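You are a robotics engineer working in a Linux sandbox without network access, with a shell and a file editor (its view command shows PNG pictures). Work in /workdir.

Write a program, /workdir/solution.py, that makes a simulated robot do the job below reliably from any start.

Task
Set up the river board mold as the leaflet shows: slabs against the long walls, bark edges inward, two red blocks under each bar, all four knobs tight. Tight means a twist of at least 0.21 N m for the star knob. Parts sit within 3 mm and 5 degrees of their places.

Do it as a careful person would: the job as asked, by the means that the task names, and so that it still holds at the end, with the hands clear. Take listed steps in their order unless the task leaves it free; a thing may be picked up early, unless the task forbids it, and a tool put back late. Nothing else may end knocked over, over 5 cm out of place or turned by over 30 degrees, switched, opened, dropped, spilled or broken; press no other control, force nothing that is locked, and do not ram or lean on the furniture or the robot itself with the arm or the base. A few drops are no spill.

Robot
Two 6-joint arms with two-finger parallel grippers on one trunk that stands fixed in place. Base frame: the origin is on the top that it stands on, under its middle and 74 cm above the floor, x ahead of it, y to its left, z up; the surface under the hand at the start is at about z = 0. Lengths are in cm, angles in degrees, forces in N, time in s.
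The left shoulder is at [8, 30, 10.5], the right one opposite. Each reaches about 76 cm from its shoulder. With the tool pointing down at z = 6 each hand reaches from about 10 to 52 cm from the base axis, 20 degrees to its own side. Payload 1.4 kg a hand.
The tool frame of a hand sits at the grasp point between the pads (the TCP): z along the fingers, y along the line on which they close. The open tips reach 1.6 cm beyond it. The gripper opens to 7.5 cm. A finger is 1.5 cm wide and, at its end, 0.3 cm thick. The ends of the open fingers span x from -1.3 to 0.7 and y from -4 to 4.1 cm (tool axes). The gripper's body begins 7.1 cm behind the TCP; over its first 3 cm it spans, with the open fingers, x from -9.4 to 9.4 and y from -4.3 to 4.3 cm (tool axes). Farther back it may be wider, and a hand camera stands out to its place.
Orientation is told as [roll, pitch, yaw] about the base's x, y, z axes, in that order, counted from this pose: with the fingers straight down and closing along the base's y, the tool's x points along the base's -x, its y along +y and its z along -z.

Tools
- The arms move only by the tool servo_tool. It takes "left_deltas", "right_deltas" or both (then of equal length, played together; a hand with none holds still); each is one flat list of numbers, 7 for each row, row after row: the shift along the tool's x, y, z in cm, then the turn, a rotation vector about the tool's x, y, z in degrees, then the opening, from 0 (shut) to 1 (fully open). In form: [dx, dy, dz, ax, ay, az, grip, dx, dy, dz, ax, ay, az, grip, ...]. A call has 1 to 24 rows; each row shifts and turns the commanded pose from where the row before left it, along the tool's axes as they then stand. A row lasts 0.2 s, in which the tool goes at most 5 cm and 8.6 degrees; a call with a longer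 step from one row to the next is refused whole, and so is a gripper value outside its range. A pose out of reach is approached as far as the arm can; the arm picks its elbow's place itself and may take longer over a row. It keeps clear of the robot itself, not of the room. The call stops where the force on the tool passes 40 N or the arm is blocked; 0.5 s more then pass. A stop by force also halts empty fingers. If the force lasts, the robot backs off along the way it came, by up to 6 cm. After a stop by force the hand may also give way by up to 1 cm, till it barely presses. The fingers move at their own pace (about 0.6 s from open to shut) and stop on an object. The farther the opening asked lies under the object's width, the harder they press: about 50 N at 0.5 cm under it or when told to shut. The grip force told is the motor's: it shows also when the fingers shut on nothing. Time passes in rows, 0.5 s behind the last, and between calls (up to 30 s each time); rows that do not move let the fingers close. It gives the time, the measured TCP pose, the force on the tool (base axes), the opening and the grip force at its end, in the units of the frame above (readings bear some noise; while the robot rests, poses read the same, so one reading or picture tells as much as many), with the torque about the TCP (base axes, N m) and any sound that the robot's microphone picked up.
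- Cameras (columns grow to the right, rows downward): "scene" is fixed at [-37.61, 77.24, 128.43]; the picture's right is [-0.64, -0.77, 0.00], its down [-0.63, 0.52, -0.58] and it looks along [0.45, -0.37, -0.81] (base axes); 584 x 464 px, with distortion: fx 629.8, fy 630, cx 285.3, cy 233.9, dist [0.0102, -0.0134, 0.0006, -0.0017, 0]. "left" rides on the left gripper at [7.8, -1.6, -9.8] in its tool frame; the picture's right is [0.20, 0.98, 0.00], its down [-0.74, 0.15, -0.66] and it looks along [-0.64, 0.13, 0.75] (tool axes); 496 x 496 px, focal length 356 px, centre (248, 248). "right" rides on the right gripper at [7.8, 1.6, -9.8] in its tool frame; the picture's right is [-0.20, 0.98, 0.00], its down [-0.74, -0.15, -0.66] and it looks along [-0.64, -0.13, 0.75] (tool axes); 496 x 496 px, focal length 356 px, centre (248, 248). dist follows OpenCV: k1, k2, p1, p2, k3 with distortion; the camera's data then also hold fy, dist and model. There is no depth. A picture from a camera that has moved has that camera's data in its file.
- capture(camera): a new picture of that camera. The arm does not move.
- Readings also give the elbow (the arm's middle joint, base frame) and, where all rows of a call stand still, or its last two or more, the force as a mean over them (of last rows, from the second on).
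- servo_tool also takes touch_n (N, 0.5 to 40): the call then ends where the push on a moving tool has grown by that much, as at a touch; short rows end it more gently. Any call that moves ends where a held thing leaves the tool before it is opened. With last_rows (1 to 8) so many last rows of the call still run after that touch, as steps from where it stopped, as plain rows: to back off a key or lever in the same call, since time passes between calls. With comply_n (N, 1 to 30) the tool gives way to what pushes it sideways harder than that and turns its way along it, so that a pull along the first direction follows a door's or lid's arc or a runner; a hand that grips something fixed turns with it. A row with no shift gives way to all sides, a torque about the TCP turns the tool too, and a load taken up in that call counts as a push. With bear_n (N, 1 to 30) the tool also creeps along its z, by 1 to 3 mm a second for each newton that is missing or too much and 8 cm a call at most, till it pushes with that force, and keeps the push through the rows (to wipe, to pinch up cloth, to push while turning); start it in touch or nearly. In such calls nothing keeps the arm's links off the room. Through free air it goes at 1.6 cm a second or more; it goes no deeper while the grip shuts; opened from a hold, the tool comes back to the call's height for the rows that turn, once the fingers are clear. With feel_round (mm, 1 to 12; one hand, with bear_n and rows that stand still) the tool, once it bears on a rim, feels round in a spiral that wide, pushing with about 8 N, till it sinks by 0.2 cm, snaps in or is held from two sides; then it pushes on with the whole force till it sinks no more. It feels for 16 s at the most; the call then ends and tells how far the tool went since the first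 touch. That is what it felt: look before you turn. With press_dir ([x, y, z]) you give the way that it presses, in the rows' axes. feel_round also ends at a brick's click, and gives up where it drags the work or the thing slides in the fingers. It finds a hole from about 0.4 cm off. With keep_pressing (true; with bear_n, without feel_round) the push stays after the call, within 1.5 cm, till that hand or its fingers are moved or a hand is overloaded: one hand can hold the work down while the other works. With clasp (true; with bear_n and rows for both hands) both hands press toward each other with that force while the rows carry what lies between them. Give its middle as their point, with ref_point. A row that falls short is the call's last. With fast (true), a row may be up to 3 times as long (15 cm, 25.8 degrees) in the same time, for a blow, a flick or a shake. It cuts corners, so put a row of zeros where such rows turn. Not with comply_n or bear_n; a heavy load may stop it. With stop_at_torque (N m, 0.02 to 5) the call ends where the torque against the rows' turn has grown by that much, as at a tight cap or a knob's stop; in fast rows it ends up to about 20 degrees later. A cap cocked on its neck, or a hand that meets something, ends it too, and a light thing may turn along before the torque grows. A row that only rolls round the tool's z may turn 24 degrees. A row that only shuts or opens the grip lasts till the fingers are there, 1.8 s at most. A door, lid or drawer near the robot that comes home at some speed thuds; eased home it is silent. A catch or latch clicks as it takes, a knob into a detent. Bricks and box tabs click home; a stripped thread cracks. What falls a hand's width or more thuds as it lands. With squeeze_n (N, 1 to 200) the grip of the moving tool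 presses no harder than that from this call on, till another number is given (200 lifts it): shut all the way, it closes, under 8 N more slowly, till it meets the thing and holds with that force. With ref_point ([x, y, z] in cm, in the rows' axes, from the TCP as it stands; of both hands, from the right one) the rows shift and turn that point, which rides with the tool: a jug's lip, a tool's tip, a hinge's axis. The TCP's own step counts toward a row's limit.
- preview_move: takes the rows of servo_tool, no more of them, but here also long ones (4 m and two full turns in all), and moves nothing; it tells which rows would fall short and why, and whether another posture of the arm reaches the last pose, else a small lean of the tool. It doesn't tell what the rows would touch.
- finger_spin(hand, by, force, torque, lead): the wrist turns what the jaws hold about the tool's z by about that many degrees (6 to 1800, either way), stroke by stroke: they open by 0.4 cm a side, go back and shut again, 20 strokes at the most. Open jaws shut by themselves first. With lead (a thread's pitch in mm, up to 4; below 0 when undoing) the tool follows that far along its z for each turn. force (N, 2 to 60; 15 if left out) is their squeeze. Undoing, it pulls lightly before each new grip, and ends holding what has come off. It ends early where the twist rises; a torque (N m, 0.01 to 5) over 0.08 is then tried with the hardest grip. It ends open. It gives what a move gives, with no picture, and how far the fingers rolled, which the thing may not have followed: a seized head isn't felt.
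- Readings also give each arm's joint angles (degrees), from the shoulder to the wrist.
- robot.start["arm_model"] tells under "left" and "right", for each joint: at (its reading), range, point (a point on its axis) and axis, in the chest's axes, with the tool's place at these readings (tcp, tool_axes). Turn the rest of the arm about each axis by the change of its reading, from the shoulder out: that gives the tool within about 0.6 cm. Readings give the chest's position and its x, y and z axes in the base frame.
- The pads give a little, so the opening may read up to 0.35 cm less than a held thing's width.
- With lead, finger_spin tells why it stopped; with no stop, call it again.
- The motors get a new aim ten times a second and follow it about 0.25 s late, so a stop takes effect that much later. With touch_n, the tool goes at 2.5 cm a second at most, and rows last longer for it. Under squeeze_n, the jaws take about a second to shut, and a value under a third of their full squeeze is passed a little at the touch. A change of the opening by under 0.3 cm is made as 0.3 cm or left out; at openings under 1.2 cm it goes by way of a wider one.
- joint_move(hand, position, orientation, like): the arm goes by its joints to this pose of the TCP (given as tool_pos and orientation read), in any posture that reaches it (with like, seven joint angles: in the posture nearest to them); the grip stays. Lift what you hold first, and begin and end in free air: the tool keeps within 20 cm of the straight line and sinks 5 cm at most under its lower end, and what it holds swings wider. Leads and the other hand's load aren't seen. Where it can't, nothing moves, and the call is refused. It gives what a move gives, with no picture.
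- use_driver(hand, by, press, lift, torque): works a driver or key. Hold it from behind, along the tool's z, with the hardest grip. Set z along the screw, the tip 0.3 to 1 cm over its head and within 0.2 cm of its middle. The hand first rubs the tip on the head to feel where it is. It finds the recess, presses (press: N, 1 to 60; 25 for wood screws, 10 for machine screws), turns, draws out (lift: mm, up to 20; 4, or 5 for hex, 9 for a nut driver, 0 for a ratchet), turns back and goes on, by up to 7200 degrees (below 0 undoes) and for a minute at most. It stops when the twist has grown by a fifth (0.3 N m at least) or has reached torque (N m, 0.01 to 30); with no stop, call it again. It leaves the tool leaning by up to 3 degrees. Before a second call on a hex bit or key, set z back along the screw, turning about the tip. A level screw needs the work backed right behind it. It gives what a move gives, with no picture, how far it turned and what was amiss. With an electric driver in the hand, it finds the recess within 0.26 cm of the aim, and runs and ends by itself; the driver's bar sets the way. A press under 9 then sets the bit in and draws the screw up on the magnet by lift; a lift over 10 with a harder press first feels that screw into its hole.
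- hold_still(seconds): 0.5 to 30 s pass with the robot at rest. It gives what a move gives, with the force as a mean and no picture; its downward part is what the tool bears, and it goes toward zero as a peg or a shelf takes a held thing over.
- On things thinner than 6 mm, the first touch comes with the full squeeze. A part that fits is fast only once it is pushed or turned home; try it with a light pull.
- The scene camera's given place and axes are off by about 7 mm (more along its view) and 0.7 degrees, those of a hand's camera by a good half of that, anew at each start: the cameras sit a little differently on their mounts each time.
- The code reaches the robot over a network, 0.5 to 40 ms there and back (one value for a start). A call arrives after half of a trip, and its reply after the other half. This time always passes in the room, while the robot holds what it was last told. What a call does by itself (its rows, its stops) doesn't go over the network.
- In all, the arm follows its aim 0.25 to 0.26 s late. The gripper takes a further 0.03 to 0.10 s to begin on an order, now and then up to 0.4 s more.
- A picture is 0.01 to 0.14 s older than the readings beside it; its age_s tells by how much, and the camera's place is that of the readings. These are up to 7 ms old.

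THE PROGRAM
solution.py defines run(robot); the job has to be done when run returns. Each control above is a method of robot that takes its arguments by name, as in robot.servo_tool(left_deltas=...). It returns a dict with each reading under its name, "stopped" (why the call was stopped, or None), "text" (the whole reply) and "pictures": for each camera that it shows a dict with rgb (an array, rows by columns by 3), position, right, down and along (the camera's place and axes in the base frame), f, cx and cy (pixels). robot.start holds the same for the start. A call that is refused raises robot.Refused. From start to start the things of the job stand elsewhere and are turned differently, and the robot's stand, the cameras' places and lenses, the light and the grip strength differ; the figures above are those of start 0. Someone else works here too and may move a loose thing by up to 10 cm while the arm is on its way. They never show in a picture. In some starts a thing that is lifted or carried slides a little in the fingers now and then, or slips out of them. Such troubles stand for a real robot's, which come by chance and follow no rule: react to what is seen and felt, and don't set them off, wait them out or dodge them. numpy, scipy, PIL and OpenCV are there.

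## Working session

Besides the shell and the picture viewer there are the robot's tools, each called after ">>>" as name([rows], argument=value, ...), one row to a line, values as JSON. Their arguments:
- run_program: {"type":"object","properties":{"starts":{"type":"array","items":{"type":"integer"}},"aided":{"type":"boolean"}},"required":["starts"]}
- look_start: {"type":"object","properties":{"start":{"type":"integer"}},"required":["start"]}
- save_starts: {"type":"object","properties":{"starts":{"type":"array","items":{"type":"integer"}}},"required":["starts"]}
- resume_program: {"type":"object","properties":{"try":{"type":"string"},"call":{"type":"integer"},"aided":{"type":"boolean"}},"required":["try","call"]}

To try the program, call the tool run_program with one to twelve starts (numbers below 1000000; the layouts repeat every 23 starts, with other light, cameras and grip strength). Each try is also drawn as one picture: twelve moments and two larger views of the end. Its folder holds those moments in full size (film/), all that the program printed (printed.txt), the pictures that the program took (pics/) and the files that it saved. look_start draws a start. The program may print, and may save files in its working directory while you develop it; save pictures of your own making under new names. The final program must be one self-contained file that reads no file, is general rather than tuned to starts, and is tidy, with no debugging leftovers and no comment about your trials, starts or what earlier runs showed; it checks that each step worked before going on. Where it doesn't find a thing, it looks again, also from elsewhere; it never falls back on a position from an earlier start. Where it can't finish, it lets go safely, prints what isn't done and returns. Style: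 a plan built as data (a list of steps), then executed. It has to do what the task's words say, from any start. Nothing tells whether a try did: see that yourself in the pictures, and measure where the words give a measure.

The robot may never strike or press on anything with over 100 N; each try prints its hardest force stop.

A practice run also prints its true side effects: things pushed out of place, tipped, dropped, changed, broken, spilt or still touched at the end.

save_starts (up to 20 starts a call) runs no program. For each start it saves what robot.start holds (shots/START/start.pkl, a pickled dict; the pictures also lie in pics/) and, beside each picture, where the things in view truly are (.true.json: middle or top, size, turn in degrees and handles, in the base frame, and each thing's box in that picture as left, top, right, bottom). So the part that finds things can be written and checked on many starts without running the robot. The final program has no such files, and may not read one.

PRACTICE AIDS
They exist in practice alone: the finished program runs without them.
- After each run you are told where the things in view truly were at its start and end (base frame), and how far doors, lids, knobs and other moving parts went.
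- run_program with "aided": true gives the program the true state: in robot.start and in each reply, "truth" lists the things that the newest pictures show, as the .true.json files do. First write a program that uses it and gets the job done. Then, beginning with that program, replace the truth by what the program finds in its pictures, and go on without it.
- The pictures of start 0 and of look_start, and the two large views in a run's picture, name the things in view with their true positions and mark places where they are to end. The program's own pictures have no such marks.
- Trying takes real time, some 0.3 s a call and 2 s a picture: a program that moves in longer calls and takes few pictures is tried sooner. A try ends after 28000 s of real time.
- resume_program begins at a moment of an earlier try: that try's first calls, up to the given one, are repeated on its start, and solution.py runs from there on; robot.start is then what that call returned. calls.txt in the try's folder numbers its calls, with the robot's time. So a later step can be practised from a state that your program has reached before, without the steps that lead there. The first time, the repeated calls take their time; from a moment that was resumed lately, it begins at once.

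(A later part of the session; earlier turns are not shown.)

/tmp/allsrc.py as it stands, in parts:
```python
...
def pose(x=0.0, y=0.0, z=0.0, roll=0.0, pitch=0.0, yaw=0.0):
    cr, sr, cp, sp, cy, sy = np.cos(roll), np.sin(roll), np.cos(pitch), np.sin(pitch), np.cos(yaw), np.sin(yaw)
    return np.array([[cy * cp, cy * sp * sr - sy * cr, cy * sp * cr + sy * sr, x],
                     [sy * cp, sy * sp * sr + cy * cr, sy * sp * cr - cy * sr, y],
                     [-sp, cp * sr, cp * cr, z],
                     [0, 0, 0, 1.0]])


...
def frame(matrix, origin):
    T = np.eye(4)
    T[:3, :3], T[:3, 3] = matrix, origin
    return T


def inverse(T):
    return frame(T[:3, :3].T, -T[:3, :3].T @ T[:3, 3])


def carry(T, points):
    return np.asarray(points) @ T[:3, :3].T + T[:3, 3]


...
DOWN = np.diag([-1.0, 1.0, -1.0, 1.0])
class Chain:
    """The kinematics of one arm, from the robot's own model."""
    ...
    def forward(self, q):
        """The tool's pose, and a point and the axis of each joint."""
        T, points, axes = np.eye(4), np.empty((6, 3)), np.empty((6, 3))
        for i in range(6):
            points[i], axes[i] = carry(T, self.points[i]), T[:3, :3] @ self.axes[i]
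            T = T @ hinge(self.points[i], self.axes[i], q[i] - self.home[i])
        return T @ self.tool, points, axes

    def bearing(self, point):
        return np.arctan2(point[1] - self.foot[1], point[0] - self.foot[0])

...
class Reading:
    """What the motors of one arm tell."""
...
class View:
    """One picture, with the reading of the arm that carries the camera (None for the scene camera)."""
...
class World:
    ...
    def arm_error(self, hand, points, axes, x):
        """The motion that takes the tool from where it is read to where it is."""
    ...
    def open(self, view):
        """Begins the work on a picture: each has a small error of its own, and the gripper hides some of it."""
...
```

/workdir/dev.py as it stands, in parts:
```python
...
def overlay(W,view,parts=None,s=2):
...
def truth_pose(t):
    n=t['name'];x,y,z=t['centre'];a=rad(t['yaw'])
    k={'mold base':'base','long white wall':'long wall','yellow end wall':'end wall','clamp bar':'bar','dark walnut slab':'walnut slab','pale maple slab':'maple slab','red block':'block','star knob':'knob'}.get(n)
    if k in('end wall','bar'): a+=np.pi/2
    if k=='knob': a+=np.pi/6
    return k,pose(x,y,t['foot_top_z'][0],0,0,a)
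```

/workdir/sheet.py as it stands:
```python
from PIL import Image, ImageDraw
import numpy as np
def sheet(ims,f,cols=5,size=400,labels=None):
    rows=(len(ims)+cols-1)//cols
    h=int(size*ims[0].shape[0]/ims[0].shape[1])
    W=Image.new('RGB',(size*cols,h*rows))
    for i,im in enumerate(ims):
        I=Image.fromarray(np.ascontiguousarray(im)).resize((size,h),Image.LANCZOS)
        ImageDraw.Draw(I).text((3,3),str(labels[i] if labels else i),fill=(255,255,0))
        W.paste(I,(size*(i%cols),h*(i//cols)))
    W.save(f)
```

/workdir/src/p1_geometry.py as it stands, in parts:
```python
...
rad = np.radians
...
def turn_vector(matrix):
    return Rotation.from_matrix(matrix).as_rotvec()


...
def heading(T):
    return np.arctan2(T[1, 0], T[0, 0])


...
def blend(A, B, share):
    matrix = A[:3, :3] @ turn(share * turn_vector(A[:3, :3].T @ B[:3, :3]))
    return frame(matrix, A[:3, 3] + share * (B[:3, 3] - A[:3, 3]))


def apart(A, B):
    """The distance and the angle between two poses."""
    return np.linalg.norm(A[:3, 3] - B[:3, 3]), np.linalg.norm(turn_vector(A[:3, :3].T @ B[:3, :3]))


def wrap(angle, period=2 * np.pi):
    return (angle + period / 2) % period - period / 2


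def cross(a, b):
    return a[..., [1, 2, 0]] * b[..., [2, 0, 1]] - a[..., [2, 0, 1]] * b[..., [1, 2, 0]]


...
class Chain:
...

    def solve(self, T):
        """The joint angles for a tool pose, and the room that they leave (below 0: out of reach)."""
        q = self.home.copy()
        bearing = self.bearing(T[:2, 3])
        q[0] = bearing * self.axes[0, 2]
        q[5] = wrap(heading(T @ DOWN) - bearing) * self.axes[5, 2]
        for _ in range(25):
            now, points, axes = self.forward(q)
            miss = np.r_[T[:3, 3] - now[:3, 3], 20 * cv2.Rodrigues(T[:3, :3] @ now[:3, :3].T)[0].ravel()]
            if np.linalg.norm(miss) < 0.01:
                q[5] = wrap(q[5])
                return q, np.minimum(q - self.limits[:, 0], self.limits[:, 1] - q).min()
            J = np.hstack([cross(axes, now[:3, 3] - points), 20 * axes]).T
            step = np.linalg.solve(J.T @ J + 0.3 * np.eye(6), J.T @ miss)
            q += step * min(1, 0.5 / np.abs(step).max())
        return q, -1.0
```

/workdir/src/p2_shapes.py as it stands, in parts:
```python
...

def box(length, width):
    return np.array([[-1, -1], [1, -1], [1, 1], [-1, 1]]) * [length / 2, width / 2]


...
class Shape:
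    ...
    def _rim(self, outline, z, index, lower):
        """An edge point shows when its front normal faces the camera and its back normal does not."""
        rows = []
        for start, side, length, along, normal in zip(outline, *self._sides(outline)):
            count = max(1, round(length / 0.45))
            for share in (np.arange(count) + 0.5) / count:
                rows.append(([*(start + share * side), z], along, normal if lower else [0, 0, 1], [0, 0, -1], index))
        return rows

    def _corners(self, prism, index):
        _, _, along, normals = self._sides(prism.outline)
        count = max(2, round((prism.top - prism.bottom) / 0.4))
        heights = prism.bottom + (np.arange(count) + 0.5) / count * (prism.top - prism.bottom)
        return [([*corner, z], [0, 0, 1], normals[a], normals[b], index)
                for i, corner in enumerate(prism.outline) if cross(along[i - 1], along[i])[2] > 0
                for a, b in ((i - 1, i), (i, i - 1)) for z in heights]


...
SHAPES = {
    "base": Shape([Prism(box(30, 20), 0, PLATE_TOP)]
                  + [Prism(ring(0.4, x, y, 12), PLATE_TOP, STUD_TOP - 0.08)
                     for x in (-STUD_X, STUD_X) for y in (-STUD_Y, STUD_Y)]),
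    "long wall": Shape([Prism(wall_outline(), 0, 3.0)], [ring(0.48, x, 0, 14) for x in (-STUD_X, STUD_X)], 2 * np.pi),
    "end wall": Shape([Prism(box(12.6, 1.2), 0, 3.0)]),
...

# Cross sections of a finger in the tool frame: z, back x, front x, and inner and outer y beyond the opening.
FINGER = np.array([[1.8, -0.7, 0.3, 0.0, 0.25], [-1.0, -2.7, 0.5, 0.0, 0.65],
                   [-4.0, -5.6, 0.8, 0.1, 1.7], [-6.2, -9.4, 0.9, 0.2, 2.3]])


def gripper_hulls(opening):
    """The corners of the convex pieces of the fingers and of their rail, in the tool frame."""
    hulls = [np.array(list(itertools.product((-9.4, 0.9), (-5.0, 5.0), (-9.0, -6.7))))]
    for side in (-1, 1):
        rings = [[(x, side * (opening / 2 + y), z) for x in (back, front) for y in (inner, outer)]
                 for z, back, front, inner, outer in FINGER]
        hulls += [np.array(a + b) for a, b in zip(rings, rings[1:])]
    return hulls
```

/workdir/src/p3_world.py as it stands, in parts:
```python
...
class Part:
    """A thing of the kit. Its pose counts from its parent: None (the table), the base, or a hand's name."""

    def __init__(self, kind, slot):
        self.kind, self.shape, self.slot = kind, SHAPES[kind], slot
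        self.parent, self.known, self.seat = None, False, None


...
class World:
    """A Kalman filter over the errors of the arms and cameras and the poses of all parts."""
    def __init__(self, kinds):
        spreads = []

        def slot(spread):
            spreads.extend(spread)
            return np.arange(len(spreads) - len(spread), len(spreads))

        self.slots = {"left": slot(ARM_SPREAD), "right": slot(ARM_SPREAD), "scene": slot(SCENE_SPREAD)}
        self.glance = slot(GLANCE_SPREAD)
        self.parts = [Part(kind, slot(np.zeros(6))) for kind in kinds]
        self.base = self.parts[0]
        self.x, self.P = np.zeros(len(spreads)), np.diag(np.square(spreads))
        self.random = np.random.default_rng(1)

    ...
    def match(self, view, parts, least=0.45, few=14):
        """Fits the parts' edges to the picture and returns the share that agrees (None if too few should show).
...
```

```bash
cd /workdir && cat t5.py t6.py t7.py collect.py; cat shots/0/pics/*scene*.true.json | head -c 3000; ls shots/0/pics
```

```text
exec(open('t4.py').read().replace("if ps and i>17: print","if 0: print").split("ims=[rect")[0])
def prof(i,part):
    im=rect(i,part,1.8,11.5,3).astype(float);b=(im[...,2]-im[...,0])/im.sum(2)
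    b=cv2.GaussianBlur(b,(0,0),1.5);o=[]
    for x in np.linspace(-10.55,10.55,43):
        c=b[:,int(round((x+11.5)*40))];g=np.gradient(c);r=150+g[150:225].argmax();r0=30+g[30:50].argmin()
        o.append((r-40)/40)
    return np.array(o)
xs=np.linspace(-10.55,10.55,43)
from scipy.optimize import least_squares
def fit(w,ok):
    best=None
    for k1 in np.arange(.3,.8,.05):
      for k2 in np.arange(.9,1.6,.1):
        def A(k): return np.c_[np.ones(43),np.sin(k[0]*xs),np.cos(k[0]*xs),np.sin(k[1]*xs),np.cos(k[1]*xs)]
        def f(k):
            c=np.linalg.lstsq(A(k)[ok],w[ok],rcond=None)[0];return (A(k)@c-w)[ok]
        r=least_squares(f,[k1,k2])
        if best is None or r.cost<best[0]: best=(r.cost,r.x,np.linalg.lstsq(A(r.x)[ok],w[ok],rcond=None)[0],np.abs(r.fun).max())
    _,k,c,m=best;print('k',k.round(3),'mean %.3f'%c[0],'amp',np.hypot(c[1::2],c[2::2]).round(3),'phase',np.arctan2(c[2::2],c[1::2]).round(3),'max',m)
w=np.minimum(prof(26,wal),prof(31,wal));print(w);fit(w,(xs<-1.6)|(xs>1))
a,b,c=prof(35,mapl),prof(34,mapl),prof(27,mapl);w=np.where(xs<3.5,a,np.where(xs<6.5,b,np.where(xs<8.5,c,a)));print(w);fit(w,xs>-10)
kn=[p for p in W.parts if p.kind=='knob'];wl=[p for p in W.parts if p.kind=='long wall'];br=[p for p in W.parts if p.kind=='bar']
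def sub(i,part,z,cx):
    v,C=V[i];s=80;xs,ys=np.meshgrid(np.arange(-2*s,2*s+1)/s+cx,-np.arange(-2*s,2*s+1)/s)
    px=v.project(C,carry(W.place(part),np.dstack([xs,ys,0*xs+z])))
    im=cv2.remap((255*(v.rgb/255.)**(.4 if part.kind=='knob' else .9)).astype('uint8'),*px.astype('f4').transpose(2,0,1),cv2.INTER_CUBIC)
    for p in part.shape.points[part.shape.points[:,2]==z]: cv2.circle(im,(int((p[0]-cx+2)*s),int((2-p[1])*s)),2,(255,0,0),-1)
    return im
sheet([sub(36,kn[2],1.9,0),sub(23,kn[1],1.9,0),sub(19,wl[0],3,-6),sub(18,wl[0],3,-11.5),sub(20,wl[0],3,-11.5),sub(34,br[1],1,7)],'view/a.png',cols=6,size=321)
from dev import *
from scipy.optimize import least_squares
# polylines in the left tool frame, y beyond the half opening (positive = outward); near finger (side -1), far finger (+1)
A=np.array([[0.95,2.0,-5.8],[0.5,0.6,-1.2],[0.55,0.2,1.5],[0.55,0.0,1.55],[-0.5,0,1.55],[-4.5,0.1,-2.8]])
B=np.array([[1.15,1.85,-5.2],[0.9,0.6,-1.4],[0.6,0.2,1.45],[0.5,0.0,1.55],[-0.6,0.1,1.55],[-5.0,0.45,-3.0]])
views=[]
for s in range(23):
    d=pickle.load(open(f'shots/{s}/start.pkl','rb'))
    for h in('left','right'): views.append((len(views),View(d['pictures'][h],Reading(d,h,Chain(d,h)))))
d=pickle.load(open('shots/0/start.pkl','rb'))
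for l in pickle.load(open('runs/009_start0/log.pkl','rb'))['log'][:6]:
    h=l['hand'];r=Reading(l['r'],h,Chain(d,h));r.opening={7.5:7.5,5.6:5.625,3.8:3.75}[r.opening];views.append((int(h=='right'),View(l['pic'],r)))
def pts(V,v):
    m=1 if v.reading.hand=='left' else -1;P=[];T=[]
    for side,L in((-1,V[:6]),(1,V[6:])):
        L=L*1;L[:,1]=m*side*(L[:,1]+v.reading.opening/2)
        for a,b,n in zip(L,L[1:],(14,8,1,3,14)):
            for t in (np.arange(n)+.5)/n: P.append(a+t*(b-a));T.append(b-a)
    return np.array(P),np.array(T)
def proj(V,v,mt):
    P,T=pts(V,v);C=inverse(v.reading.tool)@v.told@pose(*mt)
    p=v.project(C,P);a=v.project(C,P+.01*T)-p;return p,a[:,::-1]*[1,-1]/np.linalg.norm(a,axis=1)[:,None]
V0=np.r_[A,B];V=V0.copy();M=np.zeros((46,6));sp=np.r_[[.3]*3,rad([.35]*3)]
def obs(v,mt,reach):
    p,n=proj(V,v,mt);st,off=v.edges(p,n,reach);sc=st*np.exp(-.5*(off/reach*1.5)**2);b=sc.argmax(1);r=np.arange(len(p))
    return p+n*off[r,b][:,None],n,st[r,b]>.4
def res(V,v,mt,o): return np.sum((proj(V,v,mt)[0]-o[0])*o[1],1)*o[2]
for it,reach in enumerate((14,10,6,4,3,3,3)):
    O=[obs(v,M[k],reach) for k,v in views]
    for k in range(46):
        M[k]=least_squares(lambda m:np.r_[np.concatenate([res(V,v,m,o) for (j,v),o in zip(views,O) if j==k]),m/sp*.7],M[k],loss='cauchy',f_scale=reach/4).x
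    if it>=2:
        M-=M.mean(0)*[1,1,1,1,1,1]
        V=least_squares(lambda x:np.r_[np.concatenate([res(x.reshape(12,3),v,M[k],o)*(4 if i>=46 else 1) for i,((k,v),o) in enumerate(zip(views,O))]),(x-V0.ravel())/.15],V.ravel(),loss='cauchy',max_nfev=8).x.reshape(12,3)
    e=np.array([res(V,v,M[k],o) for (k,v),o in zip(views,O)]);print(it,np.median(np.abs(e)),(np.abs(e)>1.3).mean())
print(V.round(2).tolist());print('mean res',np.median(e,0).round(1));print(M[:2,:3],M[::2].mean(0)[:3],M[1::2].mean(0)[:3],M[:,:3].std(0),np.degrees(M[:,3:].std(0)))
from dev import *
from scipy.optimize import least_squares
x,_=pickle.load(open('/tmp/w0.pkl','rb'));mt=x[14:20];print(mt)
d=pickle.load(open('shots/0/start.pkl','rb'))
ims=[]
for h,sl in(('left',slice(0,32)),('right',slice(32,39))):
    L=pickle.load(open('runs/008_start0/log.pkl','rb'))['log'][sl]
    mx=np.percentile([l['pic']['rgb'].max(2) for l in L],90,axis=0).astype('f4')
    big=cv2.resize(mx,None,fx=4,fy=4,interpolation=cv2.INTER_CUBIC)<105
    c=max(cv2.findContours(big.astype('u1'),cv2.RETR_EXTERNAL,cv2.CHAIN_APPROX_NONE)[0],key=len)
    p=(cv2.approxPolyDP(c,2.5,True)[:,0]+.5)/4-.5
    print(h,[tuple(map(float,q.round(1))) for q in p if q[1]<420])
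l=pickle.load(open('runs/009_start0/log.pkl','rb'))['log'][0];v=View(l['pic'],Reading(l['r'],'left',Chain(d,'left')))
C=inverse(v.reading.tool)@v.told@pose(*mt)
def tri(side,obs):
    M=0;b=0
    for w,u,vv in obs:
        dd=C[:3,:3]@np.array([(u/1.25-248)/356.5,(vv/1.25-248)/356.5,1]);dd/=np.linalg.norm(dd)
        m=np.eye(3)-np.outer(dd,dd);M=M+m;b=b+m@(C[:3,3]-[0,side*w/2,0])
    return np.linalg.solve(M,b).round(2)
print('A tip',tri(-1,[(7.5,189,231),(3.75,249,241),(0,311,253)]),'knee',tri(-1,[(7.5,148,281),(3.75,216,294),(0,291,313)]),'base',tri(-1,[(3.75,71,458),(0,189,472)]))
print('B tip',tri(1,[(7.5,431,272),(3.75,376,263),(0,316,253)]),'back',tri(1,[(7.5,417,298),(3.75,364,290)]),tri(1,[(7.5,404,503),(3.75,349,497)]),'knee',tri(1,[(7.5,473,328),(3.75,411,318),(0,337,309)]),'base',tri(1,[(7.5,587,457),(3.75,498,444),(0,414,432)]))
print(C)
import pickle
def run(robot):
    log=[]
    K=Kin(robot.start,'left')
    r=robot.joint_move(hand='right',position=[27,-17,16],orientation=[0,-50,70])
    for ori in ([0,0,-30],[0,0,-115],[0,0,60]):
        r=robot.joint_move(hand='left',position=[32,12,9],orientation=ori)
        c=robot.capture(camera='right')
        log.append(dict(hand='right',r={k:v for k,v in r.items() if k not in('text','truth')},pic=c['pictures']['right']))
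    pickle.dump(dict(log=log),open('log.pkl','wb'))
    r=robot.joint_move(hand='left',position=[32,30,12],orientation=[0,0,0])
    cmd=[np.array([32,30,12.]),rpy([0,0,0])]
    def go(poses):
        rows=[]
        for p,R in poses:
            rows+=list((p-cmd[0])@cmd[1])+list(np.degrees(logR(cmd[1].T@R)))+[1]
            cmd[:]=p,R
        return robot.servo_tool(left_deltas=[float(v) for v in rows])
    rng=np.random.default_rng(0)
    out={}
    for mode in ('plain','d1','d2','d3'):
        E=[]
        for k in range(8):
            p=np.array([32,30,12.])+rng.uniform(-1.5,1.5,3);R=rpy(rng.uniform(-2,2,3))
            q,_=K.ik(p,R)
            amp=np.radians([.6,.9,.9,1.2,1.2,1.5])
            seq={'plain':[0,0],'d1':[0,1,-.9,.8,-.7,.6,-.5,.4,-.3,.2,-.1,0],'d2':np.repeat([1,-.85,.7,-.58,.46,-.36,.27,-.19,.12,0],2),'d3':np.repeat([1,-.7,.5,-.35,.2,0],2)}[mode]
            p0,R0_=K.fk(q)
            r=go([(p,R)]+[(lambda a:(a[0]-p0+p,a[1]@R0_.T@R))(K.fk(q+amp*s)) for s in seq])
            pm=np.array(r['left_tool_pos']);Rm=rpy(r['left_orientation'])
            qm,_=K.ik(pm,Rm,q)
            E.append(np.r_[pm-p,np.degrees(logR(Rm@R.T)),np.degrees(qm-q)])
        E=np.array(E);np.set_printoptions(precision=2,suppress=True,linewidth=200)
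        print(mode,'mean',E.mean(0));print(mode,' std',E.std(0));print(mode,' max',np.abs(E).max(0))
{"time_s": 0.0, "things": [{"name": "mold base", "centre": [34.3, 31.3, 3.8], "size": [30.0, 20.0, 7.6], "yaw": -9.0, "tilt": 0, "foot_top_z": [0.0, 7.6], "box": [173, 188, 292, 318]}, {"name": "long white wall", "centre": [40.1, 49.8, 1.5], "size": [27.0, 2.6, 3.0], "yaw": -1.0, "tilt": 0, "foot_top_z": [0.0, 3.0], "box": [124, 231, 197, 321]}, {"name": "yellow end wall", "centre": [12.4, 55.2, 1.5], "size": [1.2, 12.6, 3.0], "yaw": -136.0, "tilt": 0, "foot_top_z": [0.0, 3.0], "box": [201, 345, 218, 406]}, {"name": "clamp bar", "centre": [40.6, 63.4, 0.5], "size": [2.2, 17.0, 1.0], "yaw": -98.0, "tilt": 0, "foot_top_z": [0.0, 1.0], "box": [90, 277, 128, 340]}, {"name": "long white wall", "centre": [38.4, 56.7, 1.5], "size": [27.0, 2.6, 3.0], "yaw": 0.0, "tilt": 0, "foot_top_z": [0.0, 3.0], "box": [101, 251, 177, 343]}, {"name": "yellow end wall", "centre": [41.0, 72.5, 1.5], "size": [1.2, 12.6, 3.0], "yaw": -83.0, "tilt": 0, "foot_top_z": [0.0, 3.0], "box": [49, 305, 91, 350]}, {"name": "clamp bar", "centre": [37.0, -4.3, 0.5], "size": [2.2, 17.0, 1.0], "yaw": 91.0, "tilt": 0, "foot_top_z": [0.0, 1.0], "box": [315, 152, 366, 196]}, {"name": "dark walnut slab", "centre": [42.8, 12.7, 0.9], "size": [21.4, 4.2, 1.8], "yaw": -178.0, "tilt": 0, "foot_top_z": [0.0, 1.8], "box": [271, 177, 310, 214]}, {"name": "pale maple slab", "centre": [34.6, 2.2, 0.9], "size": [21.4, 4.3, 1.8], "yaw": -179.0, "tilt": 0, "foot_top_z": [0.0, 1.8], "box": [299, 160, 362, 220]}, {"name": "red block", "centre": [11.8, 1.2, 0.6], "size": [2.4, 2.4, 1.2], "yaw": -50.0, "tilt": 0, "foot_top_z": [0.0, 1.2], "box": [388, 240, 398, 250]}, {"name": "red block", "centre": [19.7, -2.1, 0.6], "size": [2.4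, 2.4, 1.2], "yaw": 27.0, "tilt": 0, "foot_top_z": [0.0, 1.2], "box": [375, 213, 385, 223]}, {"name": "red block", "centre": [37.9, -14.1, 0.6], "size": [2.4, 2.4, 1.2], "yaw": -108.0, "tilt": 0, "foot_top_z": [0.0, 1.2], "box": [360, 149, 370, 158]}, {"name": "red block", "centre": [49.2, -5.6, 0.6], "size": [2.4, 2.4, 1.2], "yaw": -107.0, "tilt": 0, "foot_top_z": [0.0, 1.2], "box": [309, 140, 318, 149]}, {"name": "star knob", "centre": [24.9, 76.4, 1.0], "size": [3.1, 3.1, 1.9], "yaw": 14.0, "tilt": 0, "foot_top_z": [0.0, 1.9], "box": [83, 385, 100, 402]}, {"name": "star knob", "centre": [25.9, 71.1, 1.0], "size": [3.1, 3.1, 1.9], "yaw": 168.0, "tilt": 0, "foot_top_z": [0.0, 1.9], "box": [103, 365, 119, 383]}, {"name": "star knob", "centre": [24.4, -15.7, 1.0], "size": [3.1, 3.1, 1.9], "yaw": -61.0, "tilt": 0, "foot_top_z": [0.0, 1.9], "box": [399, 173, 412, 185]}]}000_left.json
000_left.png
000_left.true.json
000_right.json
000_right.png
000_right.true.json
000_scene.json
000_scene.png
000_scene.true.json
```

View /workdir/start0/pics/000_scene.png

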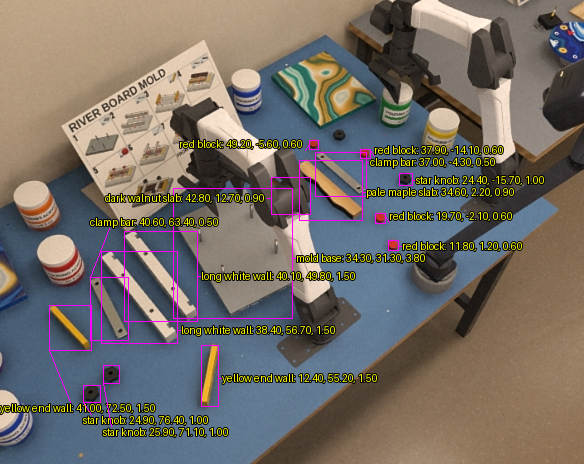

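View /workdir/start0/pics/000_left.png

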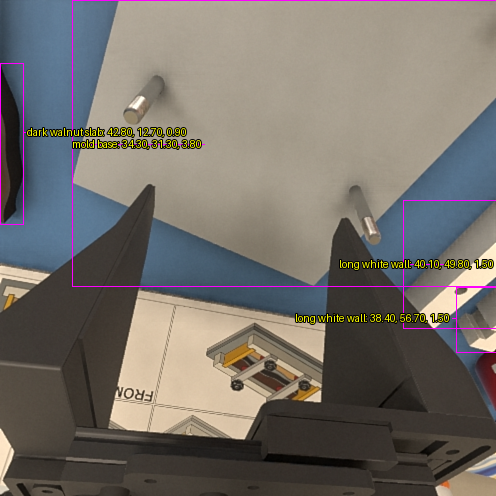

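```bash
cd /workdir && cat > t8.py <<'E'
from dev import *
d=pickle.load(open('shots/0/start.pkl','rb'))
v=View(d['pictures']['left'],Reading(d,'left',Chain(d,'left')))
try:
    x,_=pickle.load(open('/tmp/w0.pkl','rb'));mt=x[14:20]
except Exception as e: print(e); mt=np.array([-.1,0,-.47,0,0,0])
print(mt.round(4))
C=inverse(v.reading.tool)@v.told@pose(*mt)
print(C)
def bp(u,w,axis,val):
    dd=C[:3,:3]@np.r_[(np.array([u,w])-v.centre)/v.f,1];t=(val-C[axis,3])/dd[axis];return C[:3,3]+t*dd
A=[bp(30.1,290.1,0,.95),bp(109.9,228.9,0,.5),bp(116.6,222.6,0,.5),bp(145.6,186.1,0,.55),bp(148.4,183.9,0,.55),bp(154.1,186.1,0,.55),bp(153.6,206.6,2,1.55),bp(151.9,219.1,2,1.0),bp(125.9,340.9,2,-3)]
B=[bp(464.9,366.1,0,1.18),bp(435.9,331.6,0,1.1),bp(379.9,268.6,0,.98),bp(373.6,260.1,0,.95),bp(349.6,220.4,0,.66),bp(345.9,217.4,0,.66),bp(341.1,218.4,0,.6),bp(332.1,239.1,2,1.6),bp(326.9,289.1,2,-.5),bp(320.9,401.1,2,-3.2)]
print(np.array(A));print(np.array(B))
print(d['arm_model']['left'])
E
python3 t8.py
```

```text
[-0.1  -0.01 -0.47  0.    0.    0.  ]
[[  0.2   -0.74  -0.64   8.11]
 [  0.98   0.15   0.14  -1.77]
 [ -0.    -0.65   0.76 -10.14]
 [  0.     0.     0.     1.  ]]
[[ 0.95 -5.49 -4.43]
 [ 0.5  -4.56 -1.28]
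 [ 0.5  -4.45 -0.93]
 [ 0.55 -4.02  1.38]
 [ 0.55 -3.95  1.56]
 [ 0.55 -3.72  1.48]
 [-0.44 -3.72  1.55]
 [-0.64 -3.67  1.  ]
 [-2.91 -3.7  -3.  ]]
[[ 1.18  5.36 -5.27]
 [ 1.1   5.07 -4.2 ]
 [ 0.98  4.2  -1.75]
 [ 0.95  4.11 -1.33]
 [ 0.66  3.98  1.27]
 [ 0.66  3.86  1.44]
 [ 0.6   3.67  1.4 ]
 [-0.64  3.8   1.6 ]
 [-1.57  3.52 -0.5 ]
 [-5.35  4.15 -3.2 ]]
{'at': [0.5, 24.94, 0.0, 73.38, 82.12, 89.44, 0.48], 'range': [[-148.0, 173.0], [-88.0, 118.0], [0.0, 0.0], [2.0, 175.0], [-88.0, 88.0], [2.0, 178.0], [-118.0, 118.0]], 'point': [[6.0, 30.0, -4.09], [8.0, 29.98, 0.0], [8.0, 29.98, 0.0], [19.13, 29.88, 23.94], [44.24, 29.66, 26.33], [48.13, 29.63, 18.9], [44.16, 29.63, 15.4]], 'axis': [[0.0, 0.0, -1.0], [0.0087, 1.0, 0.0], [0.0, 0.0, 0.0], [0.0087, 1.0, 0.0], [0.0087, 1.0, 0.0], [0.9999, -0.0087, -0.0076], [0.0077, 0.0097, 0.9999]], 'slides': [False, False, False, False, False, False, False], 'tcp': [39.65, 29.51, 2.34], 'tool_axes': [[-1.0, 0.0003, 0.0077], [0.0002, 1.0, -0.0097], [-0.0077, -0.0097, -0.9999]]}
```

```bash
cd /workdir && cat >> t8.py <<'E'
print(bp(326.9,289.1,1,3.82),bp(320.9,401.1,1,4.1),bp(151.9,219.1,1,-3.75),bp(125.9,340.9,1,-3.85),bp(125.9,340.9,2,-1.5),bp(125.9,340.9,2,-2),bp(151.9,219.1,2,1.25))
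E
python3 t8.py | tail -1
python3 - <<'E'
import re
s=open('/workdir/src/p2_shapes.py').read()
i=s.index('# Cross sections of a finger')
s=s[:i]+'''# Cross sections of a finger in the tool frame: z, back x, front x, and inner and outer y beyond the opening.
FINGER = np.array([[1.55, -0.6, 0.6, 0.0, 0.25], [-1.3, -2.9, 0.8, 0.0, 0.65],
                   [-4.3, -6.2, 1.1, 0.1, 1.7], [-6.5, -9.4, 1.2, 0.2, 2.3]])
FINGER_TIP = FINGER[0, 0]
FULLY_OPEN = 7.5

# The outlines that the open left fingers show to their camera, in the tool frame. The right hand mirrors them.
FINGER_OUTLINES = ([(0.95, -5.49, -4.43), (0.5, -4.56, -1.28), (0.5, -4.45, -0.93), (0.55, -4.02, 1.38),
                    (0.55, -3.95, 1.56), (0.55, -3.72, 1.48), (-0.44, -3.72, 1.55), (-0.82, -3.71, 1.25),
                    (-4.05, -3.90, -2.0)],
                   [(1.18, 5.36, -5.27), (1.1, 5.07, -4.2), (0.98, 4.2, -1.75), (0.95, 4.11, -1.33),
                    (0.66, 3.98, 1.27), (0.66, 3.86, 1.44), (0.6, 3.67, 1.4), (-0.64, 3.8, 1.6),
                    (-2.09, 3.82, 0.02), (-5.24, 4.1, -3.26)])


class FingerShape:
    """The points of the finger outlines, in the form that a Shape gives them."""

    def __init__(self, hand):
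        lines = [carry(DOWN, line) * [1, 1 if hand == "left" else -1, 1] for line in FINGER_OUTLINES]
        rows = [(a + share * (b - a), (b - a) / np.linalg.norm(b - a)) for line in lines
                for a, b in zip(line, line[1:]) for share in shares(np.linalg.norm(b - a) / 0.25)]
        self.points, self.tangents = map(np.array, zip(*rows))
        self.fronts, self.backs = np.tile([[0, 0, 1.0]], (len(rows), 1)), np.tile([[0, 0, -1.0]], (len(rows), 1))
        self.owner = np.zeros(len(rows))


def gripper_hulls(opening):
    """The corners of the convex pieces of the fingers and of their rail, in the tool frame."""
    hulls = [np.array(list(itertools.product((-9.4, 1.2), (-5.0, 5.0), (-9.0, -6.9))))]
    for side in (-1, 1):
        rings = [[(x, side * (opening / 2 + y), z) for x in (back, front) for y in (inner, outer)]
                 for z, back, front, inner, outer in FINGER]
        hulls += [np.array(a + b) for a, b in zip(rings, rings[1:])]
    return hulls


'''
s=s.replace('''def box(length''','''def shares(count):
    """The middles of about that many equal pieces of the unit interval."""
    count = max(1, round(count))
    return (np.arange(count) + 0.5) / count


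def box(length''')
s=s.replace('''            count = max(1, round(length / 0.45))
            for share in (np.arange(count) + 0.5) / count:
''','''            for share in shares(length / 0.45):
''')
s=s.replace('''        count = max(2, round((prism.top - prism.bottom) / 0.4))
        heights = prism.bottom + (np.arange(count) + 0.5) / count * (prism.top - prism.bottom)
''','''        heights = prism.bottom + shares((prism.top - prism.bottom) / 0.4) * (prism.top - prism.bottom)
''')
open('/workdir/src/p2_shapes.py','w').write(s)
s=open('/workdir/src/p3_world.py').read()
s=s.replace('''    def __init__(self, kind, slot):
        self.kind, self.shape, self.slot = kind, SHAPES[kind], slot
        self.parent, self.known, self.seat = None, False, None
''','''    def __init__(self, kind, shape, slot, parent=None):
        self.kind, self.shape, self.slot, self.parent = kind, shape, slot, parent
        self.known, self.seat = False, None
''').replace("Part(kind, slot(np.zeros(6)))","Part(kind, SHAPES[kind], slot(np.zeros(6)))")
s=s.rstrip()+'''

    def match_fingers(self, view):
        """Finds how the camera sits on its mount from the open fingers in its picture."""
        hand = view.reading.hand
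        self.open(view)
        view.clear[:] = 1
        return self.match(view, [Part("fingers", FingerShape(hand), np.arange(0), hand)], least=0.55)


'''
open('/workdir/src/p3_world.py','w').write(s)
E
cat > t9.py <<'E'
from dev import *
M=[];ims=[]
for s in range(23):
    d=pickle.load(open(f'shots/{s}/start.pkl','rb'))
    for h in('left','right'):
        W=World(['base']);v=View(d['pictures'][h],Reading(d,h,Chain(d,h)))
        sh=W.match_fingers(v);m=W.x[W.slots[h]][-6:];sd=np.sqrt(np.diag(W.P))[W.slots[h]][-6:]
        # where the told camera puts the true TCP
        C0=inverse(v.reading.tool)@v.told; e=carry(C0@inverse(pose(*m))@inverse(C0),[0,0,0])
        M.append(np.r_[sh,m[:3],np.degrees(m[3:]),e])
        if s in(0,3,7): ims.append(overlay(W,v,[Part("fingers", FingerShape(h), np.arange(0), h)]))
M=np.array(M);print(M[:,0]);print(sd[:3],np.degrees(sd[3:]))
for k in(0,1):print(M[k::2].mean(0),M[k::2].std(0))
print(M[:2])
sheet(ims,'view/a.png',cols=3,size=640)
E
python3 t9.py
```

```text
[-2.12  3.82  0.05] [-5.24  4.1  -3.26] [-0.99 -3.75  1.45] [-3.79 -3.85 -2.43] [-5.22 -4.1  -1.5 ] [-4.45 -3.97 -2.  ] [-0.84 -3.72  1.25]
[1.   0.97 0.99 0.96 1.   0.95 1.   1.   1.   0.96 1.   0.97 1.   1.   1.   0.96 1.   1.   0.98 0.96 0.99 0.94 1.   1.   0.99 0.99 1.   0.97 0.98 0.97 0.99 0.98 1.   0.99 0.99 0.98 0.99 1.   0.99 0.97 0.99 0.98 0.98
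 0.95 0.98 0.98]
[0.07 0.05 0.04] [0.24 0.25 0.17]
[ 0.99 -0.03 -0.03  0.02  0.08 -0.07 -0.02 -0.02  0.05 -0.05] [0.01 0.21 0.28 0.28 0.14 0.18 0.18 0.3  0.26 0.26]
[ 0.98  0.03  0.06 -0.   -0.01 -0.04  0.01  0.05 -0.01  0.04] [0.02 0.17 0.23 0.46 0.17 0.15 0.19 0.34 0.19 0.39]
[[ 1.   -0.07  0.01 -0.52  0.09 -0.02  0.07 -0.33  0.15  0.39]
 [ 0.97 -0.07  0.08  0.69 -0.1  -0.01  0.16  0.51  0.18 -0.45]]
```

```bash
cd /workdir && cat > t10.py <<'E'
from dev import *
d=pickle.load(open('shots/0/start.pkl','rb'));K=Chain(d,'left')
v=View(d['pictures']['left'],Reading(d,'left',K));M=inverse(v.reading.tool)@v.told
rng=np.random.default_rng(0);R=[]
g=np.array([0,(130-248)/356,1]);g/=np.linalg.norm(g)
for i in range(60000):
    q=rng.uniform(K.limits[:,0]+.08,K.limits[:,1]-.08);q[0]=0;q[1]=rng.uniform(-1,1);q[3]=rng.uniform(1.0,K.limits[3,1]-.06);q[2]=rng.uniform(.5,2.6)
    T,p,a=K.forward(q);C=T@M;dv=C[:3,:3]@g
    if dv[2]>-.7 or T[2,3]<14: continue
    gp=C[:3,3]-dv*C[2,3]/dv[2]
    R.append(np.r_[np.degrees(q),T[2,3],C[2,3],np.degrees(np.arccos(-dv[2])),np.linalg.norm(gp[:2]-K.foot),np.degrees(K.bearing(gp)),np.linalg.norm(T[:2,3]-K.foot)])
R=np.array(R);np.set_printoptions(precision=0)
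for r in (15,25,35,45,55):
    S=R[np.abs(R[:,9]-r)<2];S=S[np.argsort(-(np.minimum(S[:,7],42)-0.4*S[:,8]))][:4];print(r);print(S)
E
python3 t10.py
python3 - <<'E'
import json,glob,numpy as np
for s in range(23):
    T={}
    for f in glob.glob(f'/workdir/shots/{s}/pics/*.true.json'):
        for t in json.load(open(f))['things']: T[(t['name'],tuple(t['centre']))]=t
    b=[t for t in T.values() if t['name']=='mold base'][0]
    print(s,len(T),b['centre'][:2],b['yaw'],end=' | ')
E
```

```text
15
[[  0. -36. 125.  84.  88. 111.  15.  25.  18.  17. -11.  16.]
 [  0. -17. 115.  84.  82.   7.  15.  25.  20.  16. -14.  14.]
 [  0. -20. 117.  83.  93. -11.  14.  24.  23.  16.   9.  13.]
 [  0. -21. 117.  84.  82. -22.  15.  24.  25.  16. -11.  14.]]
25
[[  0. -35. 110.  83.  79. 108.  23.  35.  14.  26. -15.  20.]
 [  0. -14. 108.  84.  70.  97.  19.  31.   5.  25. -31.  24.]
 [  0. -40. 126.  75.  64. 104.  19.  32.  10.  27. -37.  20.]
 [  0. -26. 113.  79.  75.  96.  20.  31.  10.  26. -21.  22.]]
35
[[  0. -18. 100.  83.  56. 109.  27.  40.  14.  35. -40.  27.]
 [  0.  -3.  92.  83.  61.  86.  24.  36.   8.  35. -31.  30.]
 [  0. -26. 111.  73.  62. 111.  24.  37.  12.  34. -32.  26.]
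 [  0.   6.  89.  80.  64.  78.  20.  32.   6.  36. -26.  33.]]
45
[[   0.   -5.   82.   78.   63.  109.   30.   43.   15.   45.  -24.   34.]
 [   0.    8.   79.   75.   65.  110.   25.   37.    8.   45.  -21.   39.]
 [   0.   -1.   80.   84.  127. -102.   30.   42.   21.   47.   33.   33.]
 [   0.   -9.   80.   83.  113. -112.   32.   44.   22.   46.   18.   31.]]
55
[[  0.  10.  55.  81.  75. 105.  34.  45.  24.  57.  -9.  41.]
 [  0.  -2.  72.  73.  75. 111.  34.  45.  25.  55.  -9.  38.]
 [  0.  -4.  80.  69.  66.  99.  32.  43.  27.  54. -17.  36.]
 [  0.  19.  68.  71.  55. 105.  26.  38.  18.  54. -25.  45.]]
0 16 [34.3, 31.3] -9.0 | 1 16 [31.7, 29.6] -86.0 | 2 16 [28.5, 32.9] 1.0 | 3 16 [29.0, 34.6] -175.0 | 4 16 [32.5, 30.9] -94.0 | 5 16 [33.3, 30.9] -88.0 | 6 16 [28.8, 30.8] 179.0 | 7 16 [31.4, 33.5] -15.0 | 8 16 [24.2, 26.9] -87.0 | 9 16 [28.4, 28.2] 179.0 | 10 16 [32.5, 29.2] -162.0 | 11 16 [32.5, 29.3] -92.0 | 12 16 [32.0, 23.3] -1.0 | 13 16 [33.7, 23.1] -14.0 | 14 16 [36.0, 35.0] -2.0 | 15 16 [32.2, 24.6] 173.0 | 16 16 [33.9, 32.1] 19.0 | 17 16 [32.3, 27.4] 166.0 | 18 16 [31.8, 30.1] 2.0 | 19 16 [33.5, 30.4] 79.0 | 20 16 [37.8, 30.9] -88.0 | 21 16 [32.1, 27.5] -178.0 | 22 16 [34.2, 25.4] 2.0 | 
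```

```bash
cd /workdir && python3 - <<'E'
s=open('src/p1_geometry.py').read()
i=s.index('    def solve(self, T):')
s=s[:i]+'''    def solve(self, T, near=None):
        """The joint angles for a tool pose, and the room that they leave (below 0: out of reach)."""
        bearing = self.bearing(T[:2, 3])
        spin = wrap(heading(T @ DOWN) - bearing)
        q = np.r_[bearing * self.axes[0, 2], self.home[1:5], spin * self.axes[5, 2]] if near is None else near.copy()
        for _ in range(25):
            now, points, axes = self.forward(q)
            miss = np.r_[T[:3, 3] - now[:3, 3], 20 * cv2.Rodrigues(T[:3, :3] @ now[:3, :3].T)[0].ravel()]
            if np.linalg.norm(miss) < 0.005:
                q[5] = wrap(q[5])
                return q, np.minimum(q - self.limits[:, 0], self.limits[:, 1] - q).min()
            J = np.hstack([cross(axes, now[:3, 3] - points), 20 * axes]).T
            step = np.linalg.solve(J.T @ J + 0.3 * np.eye(6), J.T @ miss)
            q += step * min(1, 0.5 / np.abs(step).max())
        return q, -1.0


'''
open('src/p1_geometry.py','w').write(s)
E
cat > src/p5_arm.py <<'E'
# ---------------------------------------------------------------- moving an arm

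ROW_SHIFT, ROW_TURN, ROWS_A_CALL = 3.5, rad(7.5), 24
DITHER = rad([0.6, 0.9, 0.9, 1.2, 1.2, 1.5])
FADING = (1, -0.9, 0.8, -0.7, 0.6, -0.5, 0.4, -0.3, 0.2, -0.1, 0)


class Trouble(Exception):
    """A step did not go as planned."""


class Arm:
    """One arm. Its aim is the commanded pose, in the terms of the readings; all other poses are true ones."""

    def __init__(self, robot, hand, world):
        self.robot, self.hand, self.world = robot, hand, world
        self.chain = Chain(robot.start, hand)
        self.reading = Reading(robot.start, hand, self.chain)
        self.aim, self.opening, self.held = self.reading.tool, FULLY_OPEN, None

    def tool(self):
        return self.world.tool(self.reading)

    def truly(self, q):
        T, points, axes = self.chain.forward(q)
        return self.world.arm_error(self.hand, points, axes, self.world.x) @ T

    def reckon(self, T):
        """What is read when the tool is at T: the pose, the joint angles and the room that they leave."""
        read, (q, room) = T, self.chain.solve(T)
        for _ in range(2 if room > -0.3 else 0):
            error = self.world.arm_error(self.hand, *self.chain.forward(q)[1:], self.world.x)
            read = inverse(error) @ T @ inverse(pose(*self.world.x[self.world.glance]))
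            q, room = self.chain.solve(read, q)
        return read, q, room

    def note(self, reply):
        self.reading = Reading(reply, self.hand, self.chain)
        if reply["stopped"]:
            self.aim = self.reading.tool
        return reply["stopped"]

    def play(self, aims, pace=ROW_SHIFT, **options):
        """Leads the aim through these poses, and returns why it was stopped, if it was."""
        poses = [self.aim]
        for aim in aims:
            last = poses[-1]
            distance, angle = apart(last, aim)
            count = int(max(distance / pace, angle / ROW_TURN)) + 1
            poses += [blend(last, aim, (i + 1) / count) for i in range(count)]
        for first in range(0, len(poses) - 1, ROWS_A_CALL):
            chunk, rows = poses[first:first + ROWS_A_CALL + 1], []
            for before, after in zip(chunk, chunk[1:]):
                step = inverse(before) @ after
                rows += [*step[:3, 3], *np.degrees(turn_vector(step[:3, :3])), self.opening / FULLY_OPEN]
            self.aim = chunk[-1]
            stop = self.note(self.robot.servo_tool(**{self.hand + "_deltas": [float(v) for v in rows]}, **options))
            if stop:
                return stop
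        return None

    def joint_path(self, postures):
        """Postures in short steps, from that of the aim through the given ones."""
        path = [self.chain.solve(self.aim, self.reading.q)[0]]
        for q in postures:
            last = path[-1]
            count = int(np.max(np.abs(q - last) / rad([4, 3.5, 4, 6, 6, 6.5]))) + 1
            path += [last + (q - last) * (i + 1) / count for i in range(count)]
        return path

    def swing(self, postures):
        stop = self.play([self.chain.forward(q)[0] for q in self.joint_path(postures)[1:]])
        if stop:
            raise Trouble(f"the {self.hand} arm was stopped on its way: {stop}")

    def picture(self):
        view = View(self.robot.capture(camera=self.hand)["pictures"][self.hand], self.reading)
        self.world.open(view)
        return view


E
cat > wrap.py <<'E'


# ======== DEV WRAPPER
import pickle as _pk, time as _tm, traceback as _tb
def _pack(r):
    r=dict(r);r.pop('truth',None) if False else None
    if r.get('pictures'): r['pictures']={k:dict(p,rgb=cv2.imencode('.png',p['rgb'])[1]) for k,p in r['pictures'].items()}
    return r
class _Log:
    def __init__(s,robot): s.robot=robot;s.start=robot.start;s.Refused=robot.Refused;s.log=[('start',{},_pack(robot.start))];s.t=0
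    def __getattr__(s,name):
        def f(**k):
            t=_tm.time()
            try: r=getattr(s.robot,name)(**k)
            except s.Refused as e: s.log.append((name,k,str(e)));raise
            s.t+=_tm.time()-t;s.log.append((name,k,_pack(r)));return r
        return f
_run=run
def run(robot):
    L=_Log(robot);t=_tm.time()
    try: _run(L)
    except Exception: print(_tb.format_exc()[-900:])
    _pk.dump(L.log,open('log.pkl','wb'))
    print('calls',len(L.log),'pics',sum(l[0]=='capture' for l in L.log),'real %.0f robot %.0f'%(_tm.time()-t,L.t))
E
cat > build.sh <<'E'
#!/bin/sh
# usage: build.sh [extra.py]  -> dev build ;  build.sh final
cd /workdir
if [ "$1" = final ]; then cat src/p*.py > solution.py; else cat src/p*.py $1 wrap.py > solution.py; fi
python3 -m py_compile solution.py && wc -l solution.py
E
chmod +x build.sh
cat >> dev.py <<'E'

def unpack(r):
    if isinstance(r,dict) and r.get('pictures'): r=dict(r,pictures={k:dict(p,rgb=cv2.imdecode(p['rgb'],1)) for k,p in r['pictures'].items()})
    return r
def load(run): return pickle.load(open(glob.glob(f'/workdir/runs/{run}*/log.pkl')[-1],'rb'))
class EndOfLog(BaseException): pass
class Replay:
    class Refused(Exception): pass
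    def __init__(s,run,strict=True): s.log=load(run);s.start=unpack(s.log[0][2]);s.i=0;s.strict=strict
    def __getattr__(s,name):
        def f(**k):
            s.i+=1
            if s.i>=len(s.log) or s.log[s.i][0]!=name: raise EndOfLog(f'{s.i} {name}')
            r=s.log[s.i][2]
            if isinstance(r,str): raise s.Refused(r)
            return unpack(r)
        return f
def views_of(run):
    L=load(run);st=unpack(L[0][2]);K={h:Chain(st,h) for h in('left','right')};last=st;V=[]
    for n,k,r in L[1:]:
        if n=='capture':
            h=k['camera'];V.append(View(unpack(r)['pictures'][h],Reading(last,h,K[h]) if h in K else None))
        elif isinstance(r,dict) and 'left_tool_pos' in r: last=r
    return st,V
def truths(s):
    T={}
    for f in glob.glob(f'/workdir/shots/{s%23}/pics/*.true.json'):
        for t in json.load(open(f))['things']: T[(t['name'],tuple(t['centre']))]=t
    return [truth_pose(t) for t in T.values()]
E
cat > t11.py <<'E'
from dev import *
d=pickle.load(open('shots/0/start.pkl','rb'))
for h in('left','right'):
  K=Chain(d,h);v=View(d['pictures'][h],Reading(d,h,K));M=inverse(v.reading.tool)@v.told
  print(np.degrees(K.home),K.axes[[0,4,5]].round(1).tolist())
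  for q in([0,-10,88,81,68,104],[0,-10,88,81,112,-104],[0,-14,90,81,66,100]):
    q=rad(q);T=K.forward(q)[0];C=T@M
    def g(u,w):
        dv=C[:3,:3]@np.array([(u-248)/356,(w-248)/356,1]);p=C[:3,3]-dv*C[2,3]/dv[2];return round(np.linalg.norm(p[:2]-K.foot)),round(np.degrees(K.bearing(p)))
    print(T[:3,3],C[:3,3],[g(*p) for p in((0,0),(248,0),(496,0),(0,260),(248,140),(496,300),(248,370))])
    print([round(min(carry(K.forward(K.home+(q-K.home)*t)[0],np.vstack(gripper_hulls(7.5)))[:,2]),1) for t in np.linspace(0,1,11)])
E
python3 t11.py
```

```text
[ 0.5  24.94 73.38 82.12 89.44  0.48] [[0.0, 0.0, -1.0], [1.0, -0.0, -0.0], [0.0, 0.0, 1.0]]
[34.72 19.81 28.02] [33.72 16.8  40.26] [(70, -13), (48, -32), (39, -60), (62, 14), (38, -21), (10, -68), (27, 28)]
[np.float64(11.2), np.float64(12.5), np.float64(13.7), np.float64(15.0), np.float64(16.4), np.float64(17.7), np.float64(19.2), np.float64(20.7), np.float64(22.2), np.float64(23.8), np.float64(25.4)]
[34.73 40.2  28.02] [30.71 43.93 39.42] [(30, 54), (47, 33), (79, 21), (13, 10), (41, 17), (88, -12), (42, -26)]
[np.float64(11.2), np.float64(12.5), np.float64(13.7), np.float64(15.0), np.float64(16.3), np.float64(17.7), np.float64(19.1), np.float64(20.6), np.float64(22.2), np.float64(23.8), np.float64(25.4)]
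[32.76 19.28 28.98] [30.8  16.48 41.15] [(74, -16), (49, -35), (38, -63), (66, 12), (38, -22), (9, -64), (28, 26)]
[np.float64(11.2), np.float64(12.6), np.float64(14.0), np.float64(15.4), np.float64(16.8), np.float64(18.3), np.float64(19.8), np.float64(21.3), np.float64(22.9), np.float64(24.5), np.float64(26.1)]
[ 0.39 25.33 73.79 81.91 89.54  0.6 ] [[0.0, 0.0, 1.0], [-1.0, -0.0, 0.0], [-0.0, 0.0, -1.0]]
[ 34.72 -19.8   28.02] [ 33.74 -16.81  40.17] [(39, 60), (48, 32), (70, 13), (14, 63), (38, 20), (62, -19), (27, -27)]
[np.float64(10.8), np.float64(12.2), np.float64(13.4), np.float64(14.8), np.float64(16.2), np.float64(17.6), np.float64(19.0), np.float64(20.5), np.float64(22.1), np.float64(23.7), np.float64(25.4)]
[ 34.72 -40.18  28.02] [ 30.73 -43.89  39.33] [(79, -21), (47, -33), (30, -54), (84, 6), (41, -18), (12, 9), (42, 26)]
[np.float64(10.8), np.float64(12.2), np.float64(13.4), np.float64(14.8), np.float64(16.1), np.float64(17.5), np.float64(19.0), np.float64(20.5), np.float64(22.1), np.float64(23.7), np.float64(25.4)]
[ 32.77 -19.26  28.97] [ 30.82 -16.48  41.05] [(38, 63), (49, 35), (74, 16), (13, 62), (38, 22), (66, -17), (28, -26)]
[np.float64(10.8), np.float64(12.3), np.float64(13.7), np.float64(15.1), np.float64(16.6), np.float64(18.1), np.float64(19.6), np.float64(21.2), np.float64(22.8), np.float64(24.5), np.float64(26.1)]
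```

```bash
cd /workdir && cat > x_survey.py <<'E'
def run(robot):
    W=World(['base']);L,R=Arm(robot,'left',W),Arm(robot,'right',W)
    A=[-10,88,81,68,104];B=[-10,88,81,112,-104]
    R.swing([rad([0]+A),rad([-30]+A)])
    L.swing([rad([0]+A)])
    for q in [[0]+A,[25]+A,[-25]+A,[-50]+A,[-75]+A,[-65]+B,[10]+B,[-30]+B]:
        L.swing([rad(q)]);L.picture()
    for q in [[55]+A,[30]+A,[5]+A,[-25]+A,[50]+B,[20]+B]:
        R.swing([rad(q)]);R.picture()
E
./build.sh x_survey.py
```

```text
644 solution.py
```

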